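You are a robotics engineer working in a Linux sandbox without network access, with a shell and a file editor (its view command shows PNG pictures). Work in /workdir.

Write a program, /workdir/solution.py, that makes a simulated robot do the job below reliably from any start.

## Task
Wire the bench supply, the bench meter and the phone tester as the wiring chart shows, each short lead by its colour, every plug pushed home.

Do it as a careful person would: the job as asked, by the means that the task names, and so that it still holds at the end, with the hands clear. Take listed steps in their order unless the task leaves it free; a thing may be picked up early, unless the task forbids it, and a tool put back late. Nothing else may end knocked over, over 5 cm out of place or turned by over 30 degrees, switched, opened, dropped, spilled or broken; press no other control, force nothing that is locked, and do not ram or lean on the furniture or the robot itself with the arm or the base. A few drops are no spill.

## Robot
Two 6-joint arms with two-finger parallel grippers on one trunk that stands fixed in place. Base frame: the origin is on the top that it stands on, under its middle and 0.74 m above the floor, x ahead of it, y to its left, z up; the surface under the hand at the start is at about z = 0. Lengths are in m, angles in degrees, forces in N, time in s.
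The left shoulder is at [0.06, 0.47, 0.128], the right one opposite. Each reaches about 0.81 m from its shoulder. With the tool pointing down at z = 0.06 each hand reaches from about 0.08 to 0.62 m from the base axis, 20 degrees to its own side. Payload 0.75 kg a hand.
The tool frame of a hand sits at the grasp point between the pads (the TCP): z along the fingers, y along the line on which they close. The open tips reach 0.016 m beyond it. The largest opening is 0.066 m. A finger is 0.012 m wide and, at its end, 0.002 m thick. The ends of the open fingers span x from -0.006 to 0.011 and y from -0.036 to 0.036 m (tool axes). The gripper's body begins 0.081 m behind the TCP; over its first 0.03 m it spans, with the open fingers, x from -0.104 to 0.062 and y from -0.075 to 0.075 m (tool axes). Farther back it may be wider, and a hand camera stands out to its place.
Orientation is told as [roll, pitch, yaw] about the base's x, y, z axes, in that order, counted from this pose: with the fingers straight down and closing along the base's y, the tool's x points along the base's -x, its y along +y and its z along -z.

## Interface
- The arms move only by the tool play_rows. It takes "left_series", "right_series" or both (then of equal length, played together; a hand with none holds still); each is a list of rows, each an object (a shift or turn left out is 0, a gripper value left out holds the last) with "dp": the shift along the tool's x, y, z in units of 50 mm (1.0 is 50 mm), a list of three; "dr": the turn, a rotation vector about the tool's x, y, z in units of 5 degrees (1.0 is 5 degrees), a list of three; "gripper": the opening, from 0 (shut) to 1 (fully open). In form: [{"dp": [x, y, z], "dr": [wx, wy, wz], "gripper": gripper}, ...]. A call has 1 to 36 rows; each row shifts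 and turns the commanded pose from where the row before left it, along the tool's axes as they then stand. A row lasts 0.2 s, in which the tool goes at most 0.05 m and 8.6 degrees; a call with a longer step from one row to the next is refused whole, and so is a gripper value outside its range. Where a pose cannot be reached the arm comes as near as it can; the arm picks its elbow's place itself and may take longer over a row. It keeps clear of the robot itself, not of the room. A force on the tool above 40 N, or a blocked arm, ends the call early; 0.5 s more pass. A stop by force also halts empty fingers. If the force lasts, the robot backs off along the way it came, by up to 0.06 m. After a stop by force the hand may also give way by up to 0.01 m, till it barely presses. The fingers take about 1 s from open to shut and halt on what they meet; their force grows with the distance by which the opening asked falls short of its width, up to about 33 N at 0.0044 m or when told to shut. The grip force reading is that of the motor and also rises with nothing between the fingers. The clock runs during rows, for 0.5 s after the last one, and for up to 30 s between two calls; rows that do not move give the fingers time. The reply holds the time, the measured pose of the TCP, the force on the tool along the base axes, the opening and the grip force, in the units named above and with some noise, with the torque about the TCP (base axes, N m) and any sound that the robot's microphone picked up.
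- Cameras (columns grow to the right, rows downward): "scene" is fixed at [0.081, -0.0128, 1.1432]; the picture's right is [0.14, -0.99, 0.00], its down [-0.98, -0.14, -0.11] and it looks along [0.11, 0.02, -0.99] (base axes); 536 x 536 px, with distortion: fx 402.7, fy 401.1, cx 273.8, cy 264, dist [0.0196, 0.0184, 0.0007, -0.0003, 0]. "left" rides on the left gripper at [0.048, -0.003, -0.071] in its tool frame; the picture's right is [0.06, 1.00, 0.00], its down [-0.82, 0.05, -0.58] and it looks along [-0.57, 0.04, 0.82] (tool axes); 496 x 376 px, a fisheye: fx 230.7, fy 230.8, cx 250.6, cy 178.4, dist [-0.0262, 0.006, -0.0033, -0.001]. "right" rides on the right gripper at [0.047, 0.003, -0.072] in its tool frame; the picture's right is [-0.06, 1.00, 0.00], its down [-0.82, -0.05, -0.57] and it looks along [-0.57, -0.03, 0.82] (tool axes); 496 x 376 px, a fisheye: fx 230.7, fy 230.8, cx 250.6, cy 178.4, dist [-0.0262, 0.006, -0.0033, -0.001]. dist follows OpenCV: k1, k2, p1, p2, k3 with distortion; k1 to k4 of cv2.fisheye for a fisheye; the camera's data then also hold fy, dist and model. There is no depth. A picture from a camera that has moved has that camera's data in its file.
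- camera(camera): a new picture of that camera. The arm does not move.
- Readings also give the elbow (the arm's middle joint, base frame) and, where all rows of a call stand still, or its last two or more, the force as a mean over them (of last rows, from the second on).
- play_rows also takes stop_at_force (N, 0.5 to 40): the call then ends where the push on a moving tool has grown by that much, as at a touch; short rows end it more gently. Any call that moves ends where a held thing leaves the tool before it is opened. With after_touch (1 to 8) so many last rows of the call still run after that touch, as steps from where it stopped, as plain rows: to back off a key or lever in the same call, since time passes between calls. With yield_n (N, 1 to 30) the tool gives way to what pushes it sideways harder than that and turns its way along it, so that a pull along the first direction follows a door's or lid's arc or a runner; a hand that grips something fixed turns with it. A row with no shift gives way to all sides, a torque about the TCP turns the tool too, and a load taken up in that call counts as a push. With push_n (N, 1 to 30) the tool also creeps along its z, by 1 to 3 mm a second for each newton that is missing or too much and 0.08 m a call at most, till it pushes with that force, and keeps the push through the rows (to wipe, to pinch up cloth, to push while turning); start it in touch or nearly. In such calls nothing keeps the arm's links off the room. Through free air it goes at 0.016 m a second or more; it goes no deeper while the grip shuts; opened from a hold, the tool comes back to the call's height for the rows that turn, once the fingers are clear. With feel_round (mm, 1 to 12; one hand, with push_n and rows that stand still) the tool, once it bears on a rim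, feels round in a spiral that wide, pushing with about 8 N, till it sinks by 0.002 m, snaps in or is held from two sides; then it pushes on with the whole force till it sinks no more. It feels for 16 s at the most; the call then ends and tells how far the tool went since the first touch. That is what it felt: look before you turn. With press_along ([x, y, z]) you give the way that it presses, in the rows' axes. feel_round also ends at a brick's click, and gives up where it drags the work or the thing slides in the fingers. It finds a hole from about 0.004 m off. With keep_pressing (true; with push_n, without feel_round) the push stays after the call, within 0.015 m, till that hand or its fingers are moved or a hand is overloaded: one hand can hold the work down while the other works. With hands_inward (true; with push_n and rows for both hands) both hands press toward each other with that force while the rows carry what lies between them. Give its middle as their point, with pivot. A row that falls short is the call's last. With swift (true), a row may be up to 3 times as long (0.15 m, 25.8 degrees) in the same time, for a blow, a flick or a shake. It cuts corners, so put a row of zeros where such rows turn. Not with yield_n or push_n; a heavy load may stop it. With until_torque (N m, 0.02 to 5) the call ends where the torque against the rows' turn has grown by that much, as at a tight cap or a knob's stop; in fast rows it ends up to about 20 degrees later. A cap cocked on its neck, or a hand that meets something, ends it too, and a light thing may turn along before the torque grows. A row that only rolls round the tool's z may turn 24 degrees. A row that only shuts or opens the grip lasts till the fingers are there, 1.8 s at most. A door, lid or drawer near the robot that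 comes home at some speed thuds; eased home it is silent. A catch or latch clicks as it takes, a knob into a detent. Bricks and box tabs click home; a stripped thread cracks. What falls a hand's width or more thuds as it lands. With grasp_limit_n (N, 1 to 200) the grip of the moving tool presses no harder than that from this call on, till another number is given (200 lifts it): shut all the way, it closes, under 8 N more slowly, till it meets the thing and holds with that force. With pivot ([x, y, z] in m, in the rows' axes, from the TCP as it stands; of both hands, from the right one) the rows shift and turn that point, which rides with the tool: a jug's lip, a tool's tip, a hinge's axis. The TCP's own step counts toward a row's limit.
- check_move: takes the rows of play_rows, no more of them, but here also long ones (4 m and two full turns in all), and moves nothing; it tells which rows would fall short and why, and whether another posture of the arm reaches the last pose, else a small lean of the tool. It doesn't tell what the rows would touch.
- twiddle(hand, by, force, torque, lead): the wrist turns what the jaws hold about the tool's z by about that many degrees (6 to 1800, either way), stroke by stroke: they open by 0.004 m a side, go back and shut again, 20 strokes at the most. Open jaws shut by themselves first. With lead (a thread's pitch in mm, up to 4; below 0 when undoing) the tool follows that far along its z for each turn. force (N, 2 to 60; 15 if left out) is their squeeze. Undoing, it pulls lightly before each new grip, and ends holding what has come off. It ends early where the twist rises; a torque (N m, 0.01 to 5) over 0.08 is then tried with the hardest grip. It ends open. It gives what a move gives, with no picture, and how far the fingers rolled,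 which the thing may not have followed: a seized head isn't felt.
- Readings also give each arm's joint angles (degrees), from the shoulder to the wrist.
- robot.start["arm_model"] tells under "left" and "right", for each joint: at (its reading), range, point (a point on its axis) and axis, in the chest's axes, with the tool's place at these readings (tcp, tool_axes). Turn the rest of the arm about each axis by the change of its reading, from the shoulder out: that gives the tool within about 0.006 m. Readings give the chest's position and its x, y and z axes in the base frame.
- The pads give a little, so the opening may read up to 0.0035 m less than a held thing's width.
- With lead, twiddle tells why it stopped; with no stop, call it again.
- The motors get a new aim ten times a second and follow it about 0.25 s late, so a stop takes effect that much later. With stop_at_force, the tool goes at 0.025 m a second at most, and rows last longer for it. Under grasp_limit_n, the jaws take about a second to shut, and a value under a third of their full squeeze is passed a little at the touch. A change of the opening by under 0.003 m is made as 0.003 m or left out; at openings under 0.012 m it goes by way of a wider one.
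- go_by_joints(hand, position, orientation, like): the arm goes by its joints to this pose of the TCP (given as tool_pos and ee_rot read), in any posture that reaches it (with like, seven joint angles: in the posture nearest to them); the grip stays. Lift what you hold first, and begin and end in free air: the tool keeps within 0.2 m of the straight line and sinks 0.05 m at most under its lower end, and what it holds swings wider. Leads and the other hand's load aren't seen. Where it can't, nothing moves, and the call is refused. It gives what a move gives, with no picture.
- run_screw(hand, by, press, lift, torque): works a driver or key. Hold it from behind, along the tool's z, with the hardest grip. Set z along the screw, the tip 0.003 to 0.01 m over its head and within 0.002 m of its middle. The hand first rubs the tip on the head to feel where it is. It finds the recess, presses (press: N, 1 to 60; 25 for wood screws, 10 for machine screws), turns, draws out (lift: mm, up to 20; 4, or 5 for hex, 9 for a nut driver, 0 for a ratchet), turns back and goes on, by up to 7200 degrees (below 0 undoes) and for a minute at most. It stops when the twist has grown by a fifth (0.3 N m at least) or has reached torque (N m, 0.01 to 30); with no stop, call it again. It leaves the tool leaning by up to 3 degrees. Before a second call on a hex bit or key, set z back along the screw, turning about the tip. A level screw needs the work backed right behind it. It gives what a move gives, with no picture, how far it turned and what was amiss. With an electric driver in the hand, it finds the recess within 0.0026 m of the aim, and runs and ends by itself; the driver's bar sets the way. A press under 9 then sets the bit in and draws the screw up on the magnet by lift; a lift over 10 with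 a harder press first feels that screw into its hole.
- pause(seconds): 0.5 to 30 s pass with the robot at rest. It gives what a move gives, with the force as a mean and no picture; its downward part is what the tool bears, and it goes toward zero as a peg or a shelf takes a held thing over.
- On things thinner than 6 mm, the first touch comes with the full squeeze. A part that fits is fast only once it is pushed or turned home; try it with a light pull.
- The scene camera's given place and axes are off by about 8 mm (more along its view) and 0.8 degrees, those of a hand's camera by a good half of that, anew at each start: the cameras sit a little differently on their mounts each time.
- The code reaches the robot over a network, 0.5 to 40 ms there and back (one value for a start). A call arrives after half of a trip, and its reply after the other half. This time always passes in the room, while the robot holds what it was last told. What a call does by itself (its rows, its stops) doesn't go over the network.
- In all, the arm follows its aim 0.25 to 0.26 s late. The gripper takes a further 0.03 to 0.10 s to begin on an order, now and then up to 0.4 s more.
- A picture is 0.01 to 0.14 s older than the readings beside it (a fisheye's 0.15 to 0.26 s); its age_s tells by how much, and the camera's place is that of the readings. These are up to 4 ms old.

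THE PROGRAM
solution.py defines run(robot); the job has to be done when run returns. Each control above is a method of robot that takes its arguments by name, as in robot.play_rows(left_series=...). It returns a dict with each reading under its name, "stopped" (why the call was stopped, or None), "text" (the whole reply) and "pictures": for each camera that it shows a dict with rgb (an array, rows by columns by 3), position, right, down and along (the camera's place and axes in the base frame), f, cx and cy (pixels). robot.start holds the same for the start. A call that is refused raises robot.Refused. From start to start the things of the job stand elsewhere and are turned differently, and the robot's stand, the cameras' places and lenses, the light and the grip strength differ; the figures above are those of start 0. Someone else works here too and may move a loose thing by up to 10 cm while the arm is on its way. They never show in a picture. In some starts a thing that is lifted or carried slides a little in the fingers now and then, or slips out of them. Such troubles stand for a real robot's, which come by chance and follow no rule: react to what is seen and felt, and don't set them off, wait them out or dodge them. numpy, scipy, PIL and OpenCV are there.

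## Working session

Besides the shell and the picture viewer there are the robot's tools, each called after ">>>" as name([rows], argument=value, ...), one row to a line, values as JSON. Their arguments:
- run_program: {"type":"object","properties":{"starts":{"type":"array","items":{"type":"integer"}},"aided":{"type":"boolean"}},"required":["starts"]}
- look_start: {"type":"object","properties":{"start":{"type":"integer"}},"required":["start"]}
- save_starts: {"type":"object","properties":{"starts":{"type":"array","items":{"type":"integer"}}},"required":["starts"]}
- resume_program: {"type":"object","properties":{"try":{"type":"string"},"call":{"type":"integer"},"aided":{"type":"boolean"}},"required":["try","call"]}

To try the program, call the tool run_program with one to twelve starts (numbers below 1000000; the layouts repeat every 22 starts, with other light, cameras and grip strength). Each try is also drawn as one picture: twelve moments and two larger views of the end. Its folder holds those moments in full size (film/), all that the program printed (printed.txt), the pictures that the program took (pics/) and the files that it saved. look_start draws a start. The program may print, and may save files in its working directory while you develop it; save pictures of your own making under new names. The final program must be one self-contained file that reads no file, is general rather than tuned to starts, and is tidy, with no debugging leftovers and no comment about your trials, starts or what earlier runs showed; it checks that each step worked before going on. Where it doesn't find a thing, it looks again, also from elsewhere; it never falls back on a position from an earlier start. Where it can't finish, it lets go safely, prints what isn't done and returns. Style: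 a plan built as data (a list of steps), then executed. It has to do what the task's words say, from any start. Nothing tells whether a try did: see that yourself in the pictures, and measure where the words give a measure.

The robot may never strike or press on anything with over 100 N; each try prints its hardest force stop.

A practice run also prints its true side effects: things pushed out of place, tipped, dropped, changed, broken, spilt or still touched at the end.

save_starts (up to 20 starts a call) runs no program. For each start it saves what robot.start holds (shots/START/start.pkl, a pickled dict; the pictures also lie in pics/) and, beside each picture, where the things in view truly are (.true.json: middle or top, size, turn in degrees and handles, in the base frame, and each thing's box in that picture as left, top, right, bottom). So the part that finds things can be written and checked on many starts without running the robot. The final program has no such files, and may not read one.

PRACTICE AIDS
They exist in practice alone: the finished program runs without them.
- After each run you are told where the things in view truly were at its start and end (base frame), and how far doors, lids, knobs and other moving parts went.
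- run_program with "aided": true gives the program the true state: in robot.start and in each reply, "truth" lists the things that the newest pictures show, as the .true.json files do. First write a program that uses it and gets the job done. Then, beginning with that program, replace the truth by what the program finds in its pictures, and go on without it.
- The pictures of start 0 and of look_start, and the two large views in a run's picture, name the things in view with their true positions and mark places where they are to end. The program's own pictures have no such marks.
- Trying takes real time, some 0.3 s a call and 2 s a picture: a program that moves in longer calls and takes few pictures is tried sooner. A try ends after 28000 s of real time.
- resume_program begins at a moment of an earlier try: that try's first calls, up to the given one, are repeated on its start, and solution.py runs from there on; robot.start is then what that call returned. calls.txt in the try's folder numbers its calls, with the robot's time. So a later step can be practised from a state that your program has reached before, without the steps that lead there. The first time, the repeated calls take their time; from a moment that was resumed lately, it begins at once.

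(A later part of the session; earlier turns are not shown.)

View /workdir/v/o.png

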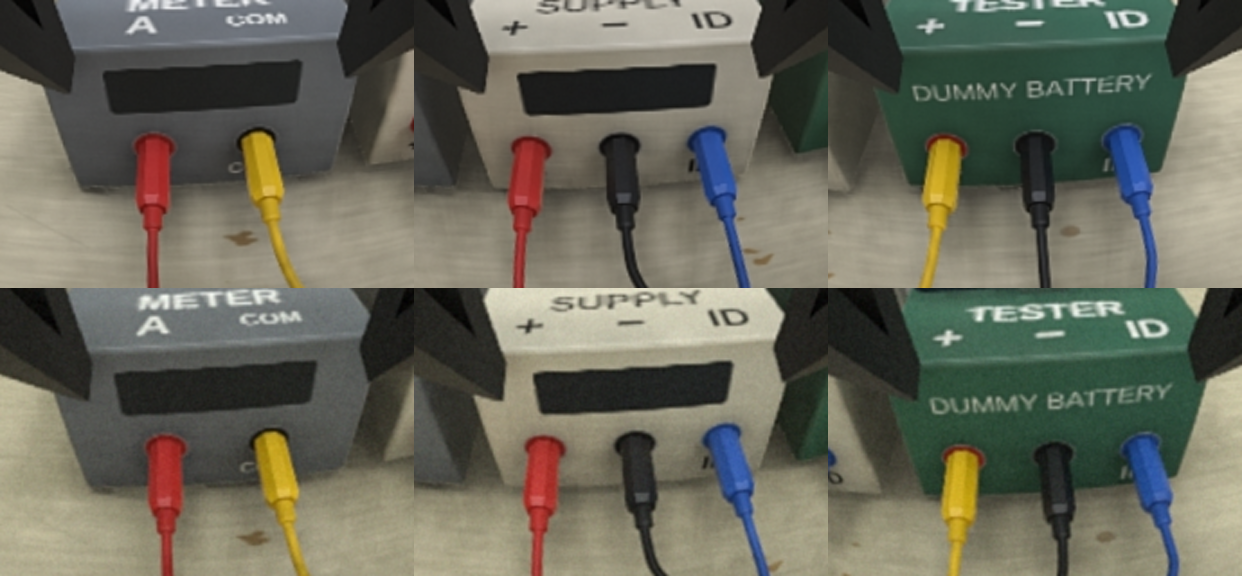

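>>> run_program(starts=[220,221,222,223,224,225,226,227,228,229,230])

```text
start 220: the program ran to its end; ended at 1360 s after 953 calls; force stops 0; side effects: none; picture: runs/033_start220/film.png
truly, at the start (base frame, m): short yellow lead middle [0.249, -0.005, 0.003]; yellow test plug middle [0.36, 0.031, 0.006], turned -99.0 degrees; yellow test plug middle [0.348, -0.081, 0.006], turned -101.0 degrees; short blue lead middle [0.225, -0.106, 0.003]; blue test plug middle [0.322, -0.034, 0.006], turned -80.0 degrees; blue test plug middle [0.339, -0.145, 0.006], turned -82.0 degrees; short red lead middle [0.189, -0.166, 0.004]; red test plug middle [0.297, -0.112, 0.006], turned -91.0 degrees; red test plug middle [0.295, -0.224, 0.006], turned -91.0 degrees; short black lead middle [0.229, -0.289, 0.003]; black test plug middle [0.349, -0.289, 0.006], turned -118.0 degrees; black test plug middle [0.297, -0.389, 0.006], turned -118.0 degrees; teal sleeve middle [0.326, 0.485, 0.027], turned -78.0 degrees; black cell shell middle [0.221, 0.48, 0.018], turned -82.0 degrees; steel cradle middle [0.326, 0.37, 0.012], turned -90.0 degrees; phone tester middle [0.455, -0.312, 0.047], turned -89.0 degrees
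truly, at the end (base frame, m): short yellow lead middle [0.302, -0.166, 0.018]; yellow test plug middle [0.395, -0.055, 0.032], turned -90.0 degrees; yellow test plug middle [0.395, -0.276, 0.032], turned -90.0 degrees; short blue lead middle [0.292, -0.272, 0.015]; blue test plug middle [0.395, -0.205, 0.032], turned -90.0 degrees; blue test plug middle [0.395, -0.346, 0.032], turned -90.0 degrees; short red lead middle [0.291, -0.076, 0.015]; red test plug middle [0.395, -0.015, 0.032], turned -90.0 degrees; red test plug middle [0.395, -0.135, 0.032], turned -90.0 degrees; short black lead middle [0.292, -0.24, 0.015]; black test plug middle [0.395, -0.17, 0.032], turned -90.0 degrees; black test plug middle [0.395, -0.311, 0.032], turned -90.0 degrees; teal sleeve middle [0.326, 0.485, 0.027], turned -78.0 degrees; black cell shell middle [0.221, 0.48, 0.018], turned -82.0 degrees; steel cradle middle [0.326, 0.37, 0.012], turned -90.0 degrees; orange button middle [0.211, 0.37, 0.006], turned -90.0 degrees
All four leads are wired as the chart shows, with every plug home.

start 221: the program ran to its end; ended at 1453 s after 1008 calls; force stops 0; side effects: none; picture: runs/033_start221/film.png
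truly, at the start (base frame, m): short yellow lead middle [0.171, 0.103, 0.003]; yellow test plug middle [0.291, 0.112, 0.006], turned -113.0 degrees; yellow test plug middle [0.247, 0.009, 0.006], turned -113.0 degrees; short blue lead middle [0.209, -0.039, 0.003]; blue test plug middle [0.333, -0.046, 0.006], turned -124.0 degrees; blue test plug middle [0.27, -0.139, 0.006], turned -124.0 degrees; short red lead middle [0.203, -0.214, 0.003]; red test plug middle [0.323, -0.199, 0.006], turned -110.0 degrees; red test plug middle [0.284, -0.304, 0.006], turned -110.0 degrees; short black lead middle [0.215, -0.297, 0.003]; black test plug middle [0.327, -0.254, 0.006], turned -97.0 degrees; black test plug middle [0.314, -0.365, 0.006], turned -97.0 degrees; teal sleeve middle [0.326, 0.485, 0.027], turned -78.0 degrees; power bank leaflet middle [0.575, 0.37, 0.133], turned -90.0 degrees; phone tester middle [0.461, -0.305, 0.047], turned -90.0 degrees; steel cradle middle [0.326, 0.37, 0.012], turned -90.0 degrees
truly, at the end (base frame, m): short yellow lead middle [0.307, -0.153, 0.023]; yellow test plug middle [0.395, -0.27, 0.032], turned -90.0 degrees; yellow test plug middle [0.395, -0.062, 0.032], turned -89.0 degrees; short blue lead middle [0.291, -0.276, 0.015]; blue test plug middle [0.395, -0.205, 0.032], turned -90.0 degrees; blue test plug middle [0.395, -0.34, 0.032], turned -90.0 degrees; short red lead middle [0.291, -0.079, 0.016]; red test plug middle [0.395, -0.022, 0.032], turned -90.0 degrees; red test plug middle [0.395, -0.135, 0.032], turned -90.0 degrees; short black lead middle [0.292, -0.236, 0.015]; black test plug middle [0.395, -0.17, 0.032], turned -90.0 degrees; black test plug middle [0.395, -0.305, 0.032], turned -90.0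 degrees; teal sleeve middle [0.326, 0.485, 0.027], turned -78.0 degrees; power bank leaflet middle [0.575, 0.37, 0.133], turned -90.0 degrees; phone tester middle [0.462, -0.305, 0.047], turned -90.0 degrees; steel cradle middle [0.326, 0.37, 0.012], turned -90.0 degrees
All four leads are wired as the chart shows, with every plug home.

start 222: the program ran to its end; ended at 1266 s after 892 calls; force stops 0; side effects: none; picture: runs/033_start222/film.png
truly, at the start (base frame, m): short yellow lead middle [0.221, 0.036, 0.003]; yellow test plug middle [0.309, 0.117, 0.006], turned -75.0 degrees; yellow test plug middle [0.338, 0.009, 0.006], turned -75.0 degrees; short blue lead middle [0.214, -0.1, 0.003]; blue test plug middle [0.32, -0.042, 0.006], turned -89.0 degrees; blue test plug middle [0.322, -0.154, 0.006], turned -89.0 degrees; short red lead middle [0.196, -0.246, 0.003]; red test plug middle [0.307, -0.197, 0.006], turned -94.0 degrees; red test plug middle [0.299, -0.309, 0.006], turned -94.0 degrees; short black lead middle [0.226, -0.33, 0.003]; black test plug middle [0.334, -0.276, 0.006], turned -91.0 degrees; black test plug middle [0.332, -0.388, 0.006], turned -91.0 degrees; teal sleeve middle [0.326, 0.485, 0.027], turned -78.0 degrees; phone tester middle [0.44, -0.307, 0.047], turned -92.0 degrees; black cell shell middle [0.221, 0.48, 0.018], turned -82.0 degrees; steel cradle middle [0.326, 0.37, 0.012], turned -90.0 degrees
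truly, at the end (base frame, m): short yellow lead middle [0.3, -0.166, 0.02]; yellow test plug middle [0.395, -0.059, 0.032], turned -91.0 degrees; yellow test plug middle [0.395, -0.274, 0.032], turned -90.0 degrees; short blue lead middle [0.292, -0.272, 0.015]; blue test plug middle [0.395, -0.205, 0.032], turned -90.0 degrees; blue test plug middle [0.395, -0.344, 0.032], turned -90.0 degrees; short red lead middle [0.291, -0.081, 0.017]; red test plug middle [0.395, -0.019, 0.032], turned -90.0 degrees; red test plug middle [0.395, -0.135, 0.032], turned -90.0 degrees; short black lead middle [0.292, -0.238, 0.015]; black test plug middle [0.395, -0.17, 0.032], turned -90.0 degrees; black test plug middle [0.395, -0.309, 0.032], turned -90.0 degrees; teal sleeve middle [0.326, 0.485, 0.027], turned -78.0 degrees; phone tester middle [0.462, -0.309, 0.047], turned -90.0 degrees; black cell shell middle [0.221, 0.48, 0.018], turned -82.0 degrees; steel cradle middle [0.326, 0.37, 0.012], turned -90.0 degrees
All four leads are wired as the chart shows, with every plug home.

start 223: the program ran to its end; ended at 1293 s after 885 calls; force stops 0; side effects: none; picture: runs/033_start223/film.png
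truly, at the start (base frame, m): short yellow lead middle [0.135, -0.087, 0.003]; yellow test plug middle [0.242, -0.033, 0.006], turned -91.0 degrees; yellow test plug middle [0.242, -0.145, 0.006], turned -91.0 degrees; short blue lead middle [0.241, -0.165, 0.003]; blue test plug middle [0.344, -0.102, 0.006], turned -86.0 degrees; blue test plug middle [0.351, -0.214, 0.006], turned -86.0 degrees; short red lead middle [0.241, -0.313, 0.003]; red test plug middle [0.342, -0.247, 0.006], turned -85.0 degrees; red test plug middle [0.353, -0.358, 0.006], turned -85.0 degrees; short black lead middle [0.308, -0.551, 0.003]; black test plug middle [0.383, -0.457, 0.006], turned -66.0 degrees; black test plug middle [0.428, -0.559, 0.006], turned -66.0 degrees; teal sleeve middle [0.326, 0.435, 0.027], turned -78.0 degrees; power bank leaflet middle [0.575, 0.32, 0.133], turned -90.0 degrees; steel cradle middle [0.326, 0.32, 0.012], turned -90.0 degrees; black cell shell middle [0.221, 0.43, 0.018], turned -82.0 degrees
truly, at the end (base frame, m): short yellow lead middle [0.301, -0.214, 0.019]; yellow test plug middle [0.395, -0.105, 0.032], turned -90.0 degrees; yellow test plug middle [0.395, -0.323, 0.032], turned -90.0 degrees; short blue lead middle [0.292, -0.323, 0.015]; blue test plug middle [0.395, -0.255, 0.032], turned -90.0 degrees; blue test plug middle [0.395, -0.393, 0.032], turned -90.0 degrees; short red lead middle [0.291, -0.124, 0.015]; red test plug middle [0.395, -0.065, 0.032], turned -90.0 degrees; red test plug middle [0.395, -0.185, 0.032], turned -90.0 degrees; short black lead middle [0.292, -0.291, 0.015]; black test plug middle [0.395, -0.22, 0.032], turned -90.0 degrees; black test plug middle [0.395, -0.358, 0.032], turned -90.0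 degrees; teal sleeve middle [0.326, 0.435, 0.027], turned -78.0 degrees; power bank leaflet middle [0.575, 0.32, 0.133], turned -90.0 degrees; steel cradle middle [0.326, 0.32, 0.012], turned -90.0 degrees; black cell shell middle [0.221, 0.43, 0.018], turned -82.0 degrees
All four leads are wired as the chart shows, with every plug home.

start 224: the program ran to its end; ended at 1290 s after 913 calls; force stops 0; side effects: none; picture: runs/033_start224/film.png
truly, at the start (base frame, m): short yellow lead middle [0.159, -0.006, 0.003]; yellow test plug middle [0.274, 0.029, 0.006], turned -101.0 degrees; yellow test plug middle [0.253, -0.081, 0.006], turned -101.0 degrees; short blue lead middle [0.182, -0.219, 0.003]; blue test plug middle [0.271, -0.148, 0.006], turned -77.0 degrees; blue test plug middle [0.303, -0.248, 0.006], turned -82.0 degrees; short red lead middle [0.198, -0.262, 0.003]; red test plug middle [0.295, -0.189, 0.006], turned -81.0 degrees; red test plug middle [0.311, -0.3, 0.006], turned -79.0 degrees; short black lead middle [0.246, -0.477, 0.003]; black test plug middle [0.34, -0.402, 0.006], turned -79.0 degrees; black test plug middle [0.362, -0.511, 0.006], turned -79.0 degrees; teal sleeve middle [0.326, 0.485, 0.027], turned -78.0 degrees; steel cradle middle [0.326, 0.37, 0.012], turned -90.0 degrees; power bank leaflet middle [0.575, 0.37, 0.133], turned -90.0 degrees; black cell shell middle [0.221, 0.48, 0.018], turned -82.0 degrees
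truly, at the end (base frame, m): short yellow lead middle [0.3, -0.164, 0.02]; yellow test plug middle [0.395, -0.057, 0.032], turned -90.0 degrees; yellow test plug middle [0.395, -0.27, 0.032], turned -90.0 degrees; short blue lead middle [0.291, -0.273, 0.016]; blue test plug middle [0.395, -0.205, 0.032], turned -90.0 degrees; blue test plug middle [0.395, -0.34, 0.032], turned -90.0 degrees; short red lead middle [0.291, -0.076, 0.015]; red test plug middle [0.395, -0.017, 0.032], turned -90.0 degrees; red test plug middle [0.395, -0.135, 0.032], turned -90.0 degrees; short black lead middle [0.291, -0.238, 0.015]; black test plug middle [0.395, -0.17, 0.032], turned -90.0 degrees; black test plug middle [0.395, -0.305, 0.032], turned -90.0 degrees; teal sleeve middle [0.326, 0.485, 0.027], turned -78.0 degrees; steel cradle middle [0.326, 0.37, 0.012], turned -90.0 degrees; power bank leaflet middle [0.575, 0.37, 0.133], turned -90.0 degrees; black cell shell middle [0.221, 0.48, 0.018], turned -82.0 degrees
All four leads are wired as the chart shows, with every plug home.

start 225: the program ran to its end; ended at 1480 s after 1024 calls; force stops 0; side effects: none; picture: runs/033_start225/film.png
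truly, at the start (base frame, m): short yellow lead middle [0.206, 0.006, 0.003]; yellow test plug middle [0.32, 0.046, 0.006], turned -98.0 degrees; yellow test plug middle [0.303, -0.065, 0.006], turned -98.0 degrees; short blue lead middle [0.237, -0.171, 0.003]; blue test plug middle [0.342, -0.112, 0.006], turned -88.0 degrees; blue test plug middle [0.346, -0.224, 0.006], turned -89.0 degrees; short red lead middle [0.225, -0.23, 0.003]; red test plug middle [0.338, -0.185, 0.006], turned -96.0 degrees; red test plug middle [0.325, -0.297, 0.006], turned -96.0 degrees; short black lead middle [0.11, -0.26, 0.003]; black test plug middle [0.23, -0.253, 0.006], turned -114.0 degrees; black test plug middle [0.184, -0.356, 0.006], turned -115.0 degrees; teal sleeve middle [0.326, 0.485, 0.027], turned -78.0 degrees; black cell shell middle [0.221, 0.48, 0.018], turned -82.0 degrees; steel cradle middle [0.326, 0.37, 0.012], turned -90.0 degrees; orange button middle [0.211, 0.37, 0.006], turned -90.0 degrees
truly, at the end (base frame, m): short yellow lead middle [0.3, -0.163, 0.02]; yellow test plug middle [0.395, -0.055, 0.032], turned -90.0 degrees; yellow test plug middle [0.395, -0.27, 0.032], turned -90.0 degrees; short blue lead middle [0.319, -0.303, 0.02]; blue test plug middle [0.395, -0.34, 0.032], turned -90.0 degrees; blue test plug middle [0.395, -0.205, 0.032], turned -90.0 degrees; short red lead middle [0.291, -0.077, 0.015]; red test plug middle [0.395, -0.015, 0.032], turned -90.0 degrees; red test plug middle [0.395, -0.135, 0.032], turned -90.0 degrees; short black lead middle [0.292, -0.237, 0.014]; black test plug middle [0.395, -0.17, 0.032], turned -90.0 degrees; black test plug middle [0.395, -0.305, 0.032], turned -90.0 degrees; teal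 sleeve middle [0.326, 0.485, 0.027], turned -78.0 degrees; black cell shell middle [0.221, 0.48, 0.018], turned -82.0 degrees; steel cradle middle [0.326, 0.37, 0.012], turned -90.0 degrees; orange button middle [0.211, 0.37, 0.006], turned -90.0 degrees
All four leads are wired as the chart shows, with every plug home.

start 226: the program ran to its end; ended at 1401 s after 946 calls; force stops 0; side effects: none; picture: runs/033_start226/film.png
truly, at the start (base frame, m): short yellow lead middle [0.128, -0.011, 0.003]; yellow test plug middle [0.229, 0.054, 0.006], turned -85.0 degrees; yellow test plug middle [0.239, -0.058, 0.006], turned -85.0 degrees; short blue lead middle [0.185, -0.133, 0.003]; blue test plug middle [0.304, -0.123, 0.006], turned -113.0 degrees; blue test plug middle [0.26, -0.232, 0.006], turned -113.0 degrees; short red lead middle [0.174, -0.252, 0.003]; red test plug middle [0.25, -0.16, 0.006], turned -69.0 degrees; red test plug middle [0.299, -0.276, 0.006], turned -77.0 degrees; short black lead middle [0.241, -0.455, 0.003]; black test plug middle [0.318, -0.363, 0.006], turned -67.0 degrees; black test plug middle [0.361, -0.466, 0.006], turned -67.0 degrees; teal sleeve middle [0.326, 0.485, 0.027], turned -78.0 degrees; steel cradle middle [0.326, 0.37, 0.012], turned -90.0 degrees; power bank leaflet middle [0.575, 0.37, 0.133], turned -90.0 degrees; black cell shell middle [0.221, 0.48, 0.018], turned -82.0 degrees
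truly, at the end (base frame, m): short yellow lead middle [0.306, -0.168, 0.02]; yellow test plug middle [0.395, -0.048, 0.032], turned -90.0 degrees; yellow test plug middle [0.395, -0.288, 0.032], turned -90.0 degrees; short blue lead middle [0.294, -0.28, 0.014]; blue test plug middle [0.396, -0.201, 0.032], turned -90.0 degrees; blue test plug middle [0.395, -0.358, 0.032], turned -90.0 degrees; short red lead middle [0.292, -0.085, 0.016]; red test plug middle [0.395, -0.009, 0.032], turned -90.0 degrees; red test plug middle [0.395, -0.131, 0.032], turned -90.0 degrees; short black lead middle [0.293, -0.243, 0.015]; black test plug middle [0.395, -0.166, 0.032], turned -90.0 degrees; black test plug middle [0.395, -0.323, 0.032], turned -90.0 degrees; teal sleeve middle [0.326, 0.485, 0.027], turned -78.0 degrees; steel cradle middle [0.326, 0.37, 0.012], turned -90.0 degrees; power bank leaflet middle [0.575, 0.37, 0.133], turned -90.0 degrees; black cell shell middle [0.221, 0.48, 0.018], turned -82.0 degrees
All four leads are wired as the chart shows, with every plug home.

start 227: the program ran to its end; ended at 1410 s after 941 calls; force stops 0; side effects: none; picture: runs/033_start227/film.png
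truly, at the start (base frame, m): short yellow lead middle [0.194, 0.017, 0.003]; yellow test plug middle [0.314, 0.028, 0.006], turned -113.0 degrees; yellow test plug middle [0.271, -0.076, 0.006], turned -113.0 degrees; short blue lead middle [0.183, -0.197, 0.003]; blue test plug middle [0.281, -0.127, 0.006], turned -82.0 degrees; blue test plug middle [0.296, -0.238, 0.006], turned -83.0 degrees; short red lead middle [0.201, -0.26, 0.003]; red test plug middle [0.29, -0.177, 0.006], turned -72.0 degrees; red test plug middle [0.318, -0.286, 0.006], turned -76.0 degrees; short black lead middle [0.312, -0.464, 0.003]; black test plug middle [0.416, -0.402, 0.006], turned -87.0 degrees; black test plug middle [0.422, -0.514, 0.006], turned -87.0 degrees; teal sleeve middle [0.326, 0.485, 0.027], turned -78.0 degrees; black cell shell middle [0.221, 0.48, 0.018], turned -82.0 degrees; steel cradle middle [0.326, 0.37, 0.012], turned -90.0 degrees; phone tester middle [0.46, -0.309, 0.047], turned -88.0 degrees
truly, at the end (base frame, m): short yellow lead middle [0.299, -0.169, 0.02]; yellow test plug middle [0.395, -0.064, 0.032], turned -90.0 degrees; yellow test plug middle [0.395, -0.273, 0.032], turned -90.0 degrees; short blue lead middle [0.293, -0.27, 0.015]; blue test plug middle [0.395, -0.205, 0.032], turned -90.0 degrees; blue test plug middle [0.395, -0.343, 0.032], turned -90.0 degrees; short red lead middle [0.29, -0.081, 0.015]; red test plug middle [0.395, -0.024, 0.032], turned -90.0 degrees; red test plug middle [0.395, -0.135, 0.032], turned -90.0 degrees; short black lead middle [0.292, -0.238, 0.015]; black test plug middle [0.395, -0.17, 0.032], turned -90.0 degrees; black test plug middle [0.395, -0.308, 0.032], turned -90.0 degrees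; teal sleeve middle [0.326, 0.485, 0.027], turned -78.0 degrees; black cell shell middle [0.221, 0.48, 0.018], turned -82.0 degrees; steel cradle middle [0.326, 0.37, 0.012], turned -90.0 degrees; phone tester middle [0.462, -0.308, 0.047], turned -90.0 degrees
All four leads are wired as the chart shows, with every plug home.

start 228: the program ran to its end; ended at 1392 s after 947 calls; force stops 0; side effects: none; picture: runs/033_start228/film.png
truly, at the start (base frame, m): short yellow lead middle [0.16, -0.071, 0.003]; yellow test plug middle [0.23, 0.024, 0.006], turned -67.0 degrees; yellow test plug middle [0.283, -0.075, 0.006], turned -67.0 degrees; short blue lead middle [0.176, -0.06, 0.004]; blue test plug middle [0.305, -0.008, 0.006], turned -89.0 degrees; blue test plug middle [0.255, -0.145, 0.006], turned -102.0 degrees; short red lead middle [0.202, -0.204, 0.003]; red test plug middle [0.317, -0.17, 0.006], turned -101.0 degrees; red test plug middle [0.295, -0.28, 0.006], turned -101.0 degrees; short black lead middle [0.245, -0.461, 0.003]; black test plug middle [0.342, -0.39, 0.006], turned -81.0 degrees; black test plug middle [0.359, -0.5, 0.006], turned -81.0 degrees; teal sleeve middle [0.326, 0.485, 0.027], turned -78.0 degrees; black cell shell middle [0.221, 0.48, 0.018], turned -82.0 degrees; steel cradle middle [0.326, 0.37, 0.012], turned -90.0 degrees; orange button middle [0.211, 0.37, 0.006], turned -90.0 degrees
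truly, at the end (base frame, m): short yellow lead middle [0.302, -0.157, 0.024]; yellow test plug middle [0.395, -0.055, 0.032], turned -90.0 degrees; yellow test plug middle [0.395, -0.27, 0.032], turned 90.0 degrees; short blue lead middle [0.292, -0.268, 0.017]; blue test plug middle [0.395, -0.203, 0.032], turned -90.0 degrees; blue test plug middle [0.395, -0.34, 0.032], turned -90.0 degrees; short red lead middle [0.291, -0.081, 0.015]; red test plug middle [0.395, -0.015, 0.032], turned -90.0 degrees; red test plug middle [0.395, -0.133, 0.032], turned -90.0 degrees; short black lead middle [0.292, -0.237, 0.015]; black test plug middle [0.395, -0.168, 0.032], turned -90.0 degrees; black test plug middle [0.395, -0.305, 0.032], turned -90.0 degrees; teal sleeve middle [0.326, 0.485, 0.027], turned -78.0 degrees; black cell shell middle [0.221, 0.48, 0.018], turned -82.0 degrees; steel cradle middle [0.326, 0.37, 0.012], turned -90.0 degrees; orange button middle [0.211, 0.37, 0.006], turned -90.0 degrees
All four leads are wired as the chart shows, with every plug home.

start 229: the program ran to its end; ended at 1182 s after 833 calls; force stops 0; side effects: none; picture: runs/033_start229/film.png
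truly, at the start (base frame, m): short yellow lead middle [0.175, 0.086, 0.003]; yellow test plug middle [0.281, 0.143, 0.006], turned -89.0 degrees; yellow test plug middle [0.283, 0.031, 0.006], turned -89.0 degrees; short blue lead middle [0.202, -0.105, 0.003]; blue test plug middle [0.282, -0.012, 0.006], turned -68.0 degrees; blue test plug middle [0.319, -0.116, 0.006], turned -68.0 degrees; short red lead middle [0.187, -0.219, 0.004]; red test plug middle [0.299, -0.186, 0.006], turned -101.0 degrees; red test plug middle [0.285, -0.29, 0.006], turned -99.0 degrees; short black lead middle [0.248, -0.438, 0.003]; black test plug middle [0.314, -0.338, 0.006], turned -61.0 degrees; black test plug middle [0.369, -0.436, 0.006], turned -61.0 degrees; teal sleeve middle [0.326, 0.485, 0.027], turned -78.0 degrees; black cell shell middle [0.221, 0.48, 0.018], turned -82.0 degrees; steel cradle middle [0.326, 0.37, 0.012], turned -90.0 degrees; phone tester middle [0.461, -0.305, 0.047], turned -90.0 degrees
truly, at the end (base frame, m): short yellow lead middle [0.302, -0.158, 0.02]; yellow test plug middle [0.395, -0.043, 0.032], turned -89.0 degrees; yellow test plug middle [0.395, -0.27, 0.032], turned -90.0 degrees; short blue lead middle [0.292, -0.274, 0.015]; blue test plug middle [0.395, -0.205, 0.032], turned -90.0 degrees; blue test plug middle [0.395, -0.34, 0.032], turned -90.0 degrees; short red lead middle [0.292, -0.069, 0.015]; red test plug middle [0.395, -0.003, 0.032], turned -90.0 degrees; red test plug middle [0.395, -0.135, 0.032], turned -90.0 degrees; short black lead middle [0.292, -0.237, 0.015]; black test plug middle [0.395, -0.17, 0.032], turned -90.0 degrees; black test plug middle [0.395, -0.305, 0.032], turned -90.0 degrees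; teal sleeve middle [0.326, 0.485, 0.027], turned -78.0 degrees; black cell shell middle [0.221, 0.48, 0.018], turned -82.0 degrees; steel cradle middle [0.326, 0.37, 0.012], turned -90.0 degrees; phone tester middle [0.462, -0.305, 0.047], turned -90.0 degrees
All four leads are wired as the chart shows, with every plug home.

start 230: the program ran to its end; ended at 1199 s after 861 calls; force stops 0; side effects: none; picture: runs/033_start230/film.png
truly, at the start (base frame, m): short yellow lead middle [0.223, 0.104, 0.003]; yellow test plug middle [0.342, 0.117, 0.006], turned -111.0 degrees; yellow test plug middle [0.302, 0.013, 0.006], turned -111.0 degrees; short blue lead middle [0.19, -0.093, 0.004]; blue test plug middle [0.291, -0.027, 0.006], turned -84.0 degrees; blue test plug middle [0.302, -0.139, 0.006], turned -84.0 degrees; short red lead middle [0.171, -0.134, 0.003]; red test plug middle [0.283, -0.088, 0.006], turned -94.0 degrees; red test plug middle [0.272, -0.2, 0.006], turned -95.0 degrees; short black lead middle [0.258, -0.423, 0.003]; black test plug middle [0.349, -0.343, 0.006], turned -76.0 degrees; black test plug middle [0.375, -0.452, 0.006], turned -76.0 degrees; teal sleeve middle [0.326, 0.485, 0.027], turned -78.0 degrees; black cell shell middle [0.221, 0.48, 0.018], turned -82.0 degrees; steel cradle middle [0.326, 0.37, 0.012], turned -90.0 degrees; phone tester middle [0.461, -0.305, 0.047], turned -90.0 degrees
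truly, at the end (base frame, m): short yellow lead middle [0.3, -0.163, 0.019]; yellow test plug middle [0.395, -0.055, 0.032], turned -90.0 degrees; yellow test plug middle [0.395, -0.27, 0.032], turned -90.0 degrees; short blue lead middle [0.291, -0.272, 0.016]; blue test plug middle [0.395, -0.205, 0.032], turned -90.0 degrees; blue test plug middle [0.395, -0.34, 0.032], turned -90.0 degrees; short red lead middle [0.291, -0.077, 0.015]; red test plug middle [0.395, -0.015, 0.032], turned -90.0 degrees; red test plug middle [0.395, -0.135, 0.032], turned -90.0 degrees; short black lead middle [0.292, -0.237, 0.015]; black test plug middle [0.395, -0.17, 0.032], turned -90.0 degrees; black test plug middle [0.395, -0.305, 0.032], turned -90.0 degrees; teal sleeve middle [0.326, 0.485, 0.027], turned -78.0 degrees; black cell shell middle [0.221, 0.48, 0.018], turned -82.0 degrees; steel cradle middle [0.326, 0.37, 0.012], turned -90.0 degrees; orange button middle [0.211, 0.37, 0.006], turned -90.0 degrees
All four leads are wired as the chart shows, with every plug home.
```

```bash
cd /workdir && cmp solution.py final_d.py && echo same && python3 -m py_compile solution.py && wc -l solution.py && grep -nE "open\(|pickle|imwrite|imread|np\.(load|save)|truth" solution.py; grep -n "print(" solution.py; sed -n 1,70p solution.py
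```

```text
same
1512 solution.py
1510:        print(f"Not done: {goal} ({trouble}).")
1512:        print("All four leads are wired as the chart shows, with every plug home.")
"""Wire the bench supply, the bench meter and the phone tester with the four short leads.

The right hand does the work, guided by its own camera. It finds the instruments and calibrates itself on their
sockets, sorts the leads apart, and then takes each plug to its socket, feels the pin in and pushes it home.
Every plug is looked at in its socket after the push and once more at the end. The plan is at the end of the file.
"""

import collections
import contextlib
import itertools

import cv2
import numpy as np
from scipy import ndimage
from scipy.optimize import least_squares
from scipy.spatial.transform import Rotation

MM = 0.001
DEG = np.pi / 180
X, Y, Z = np.eye(3)
FULL_OPENING = 0.066


class Trouble(Exception):
    """A step did not work."""


class Hazard(Trouble):
    """The arm has run into something, or no longer knows where an instrument stands."""


# ---------------------------------------------------------------- geometry

def turn(vector):
    return cv2.Rodrigues(np.asarray(vector, float))[0]


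def turn_vector(matrix):
    return Rotation.from_matrix(matrix).as_rotvec()


def unit(vector):
    return vector / (np.linalg.norm(vector, axis=-1, keepdims=True) + 1e-12)


def lattice(xs, ys, zs):
    return np.array(list(itertools.product(xs, ys, zs)), float)


class Pose:
    """A frame: its axes (the columns of R) and its origin p."""

    def __init__(self, R=None, p=(0, 0, 0)):
        self.R = np.eye(3) if R is None else R
        self.p = np.array(p, float)

    def __matmul__(self, other):
        return Pose(self.R @ other.R, self(other.p))

    def __call__(self, points):
        return np.asarray(points) @ self.R.T + self.p

    def inverse(self):
        return Pose(self.R.T, -self.R.T @ self.p)

    def shifted(self, shift):
        return Pose(self.R, self.p + shift)

    def way_to(self, other):
        return np.r_[other.p - self.p, turn_vector(other.R @ self.R.T)]
```

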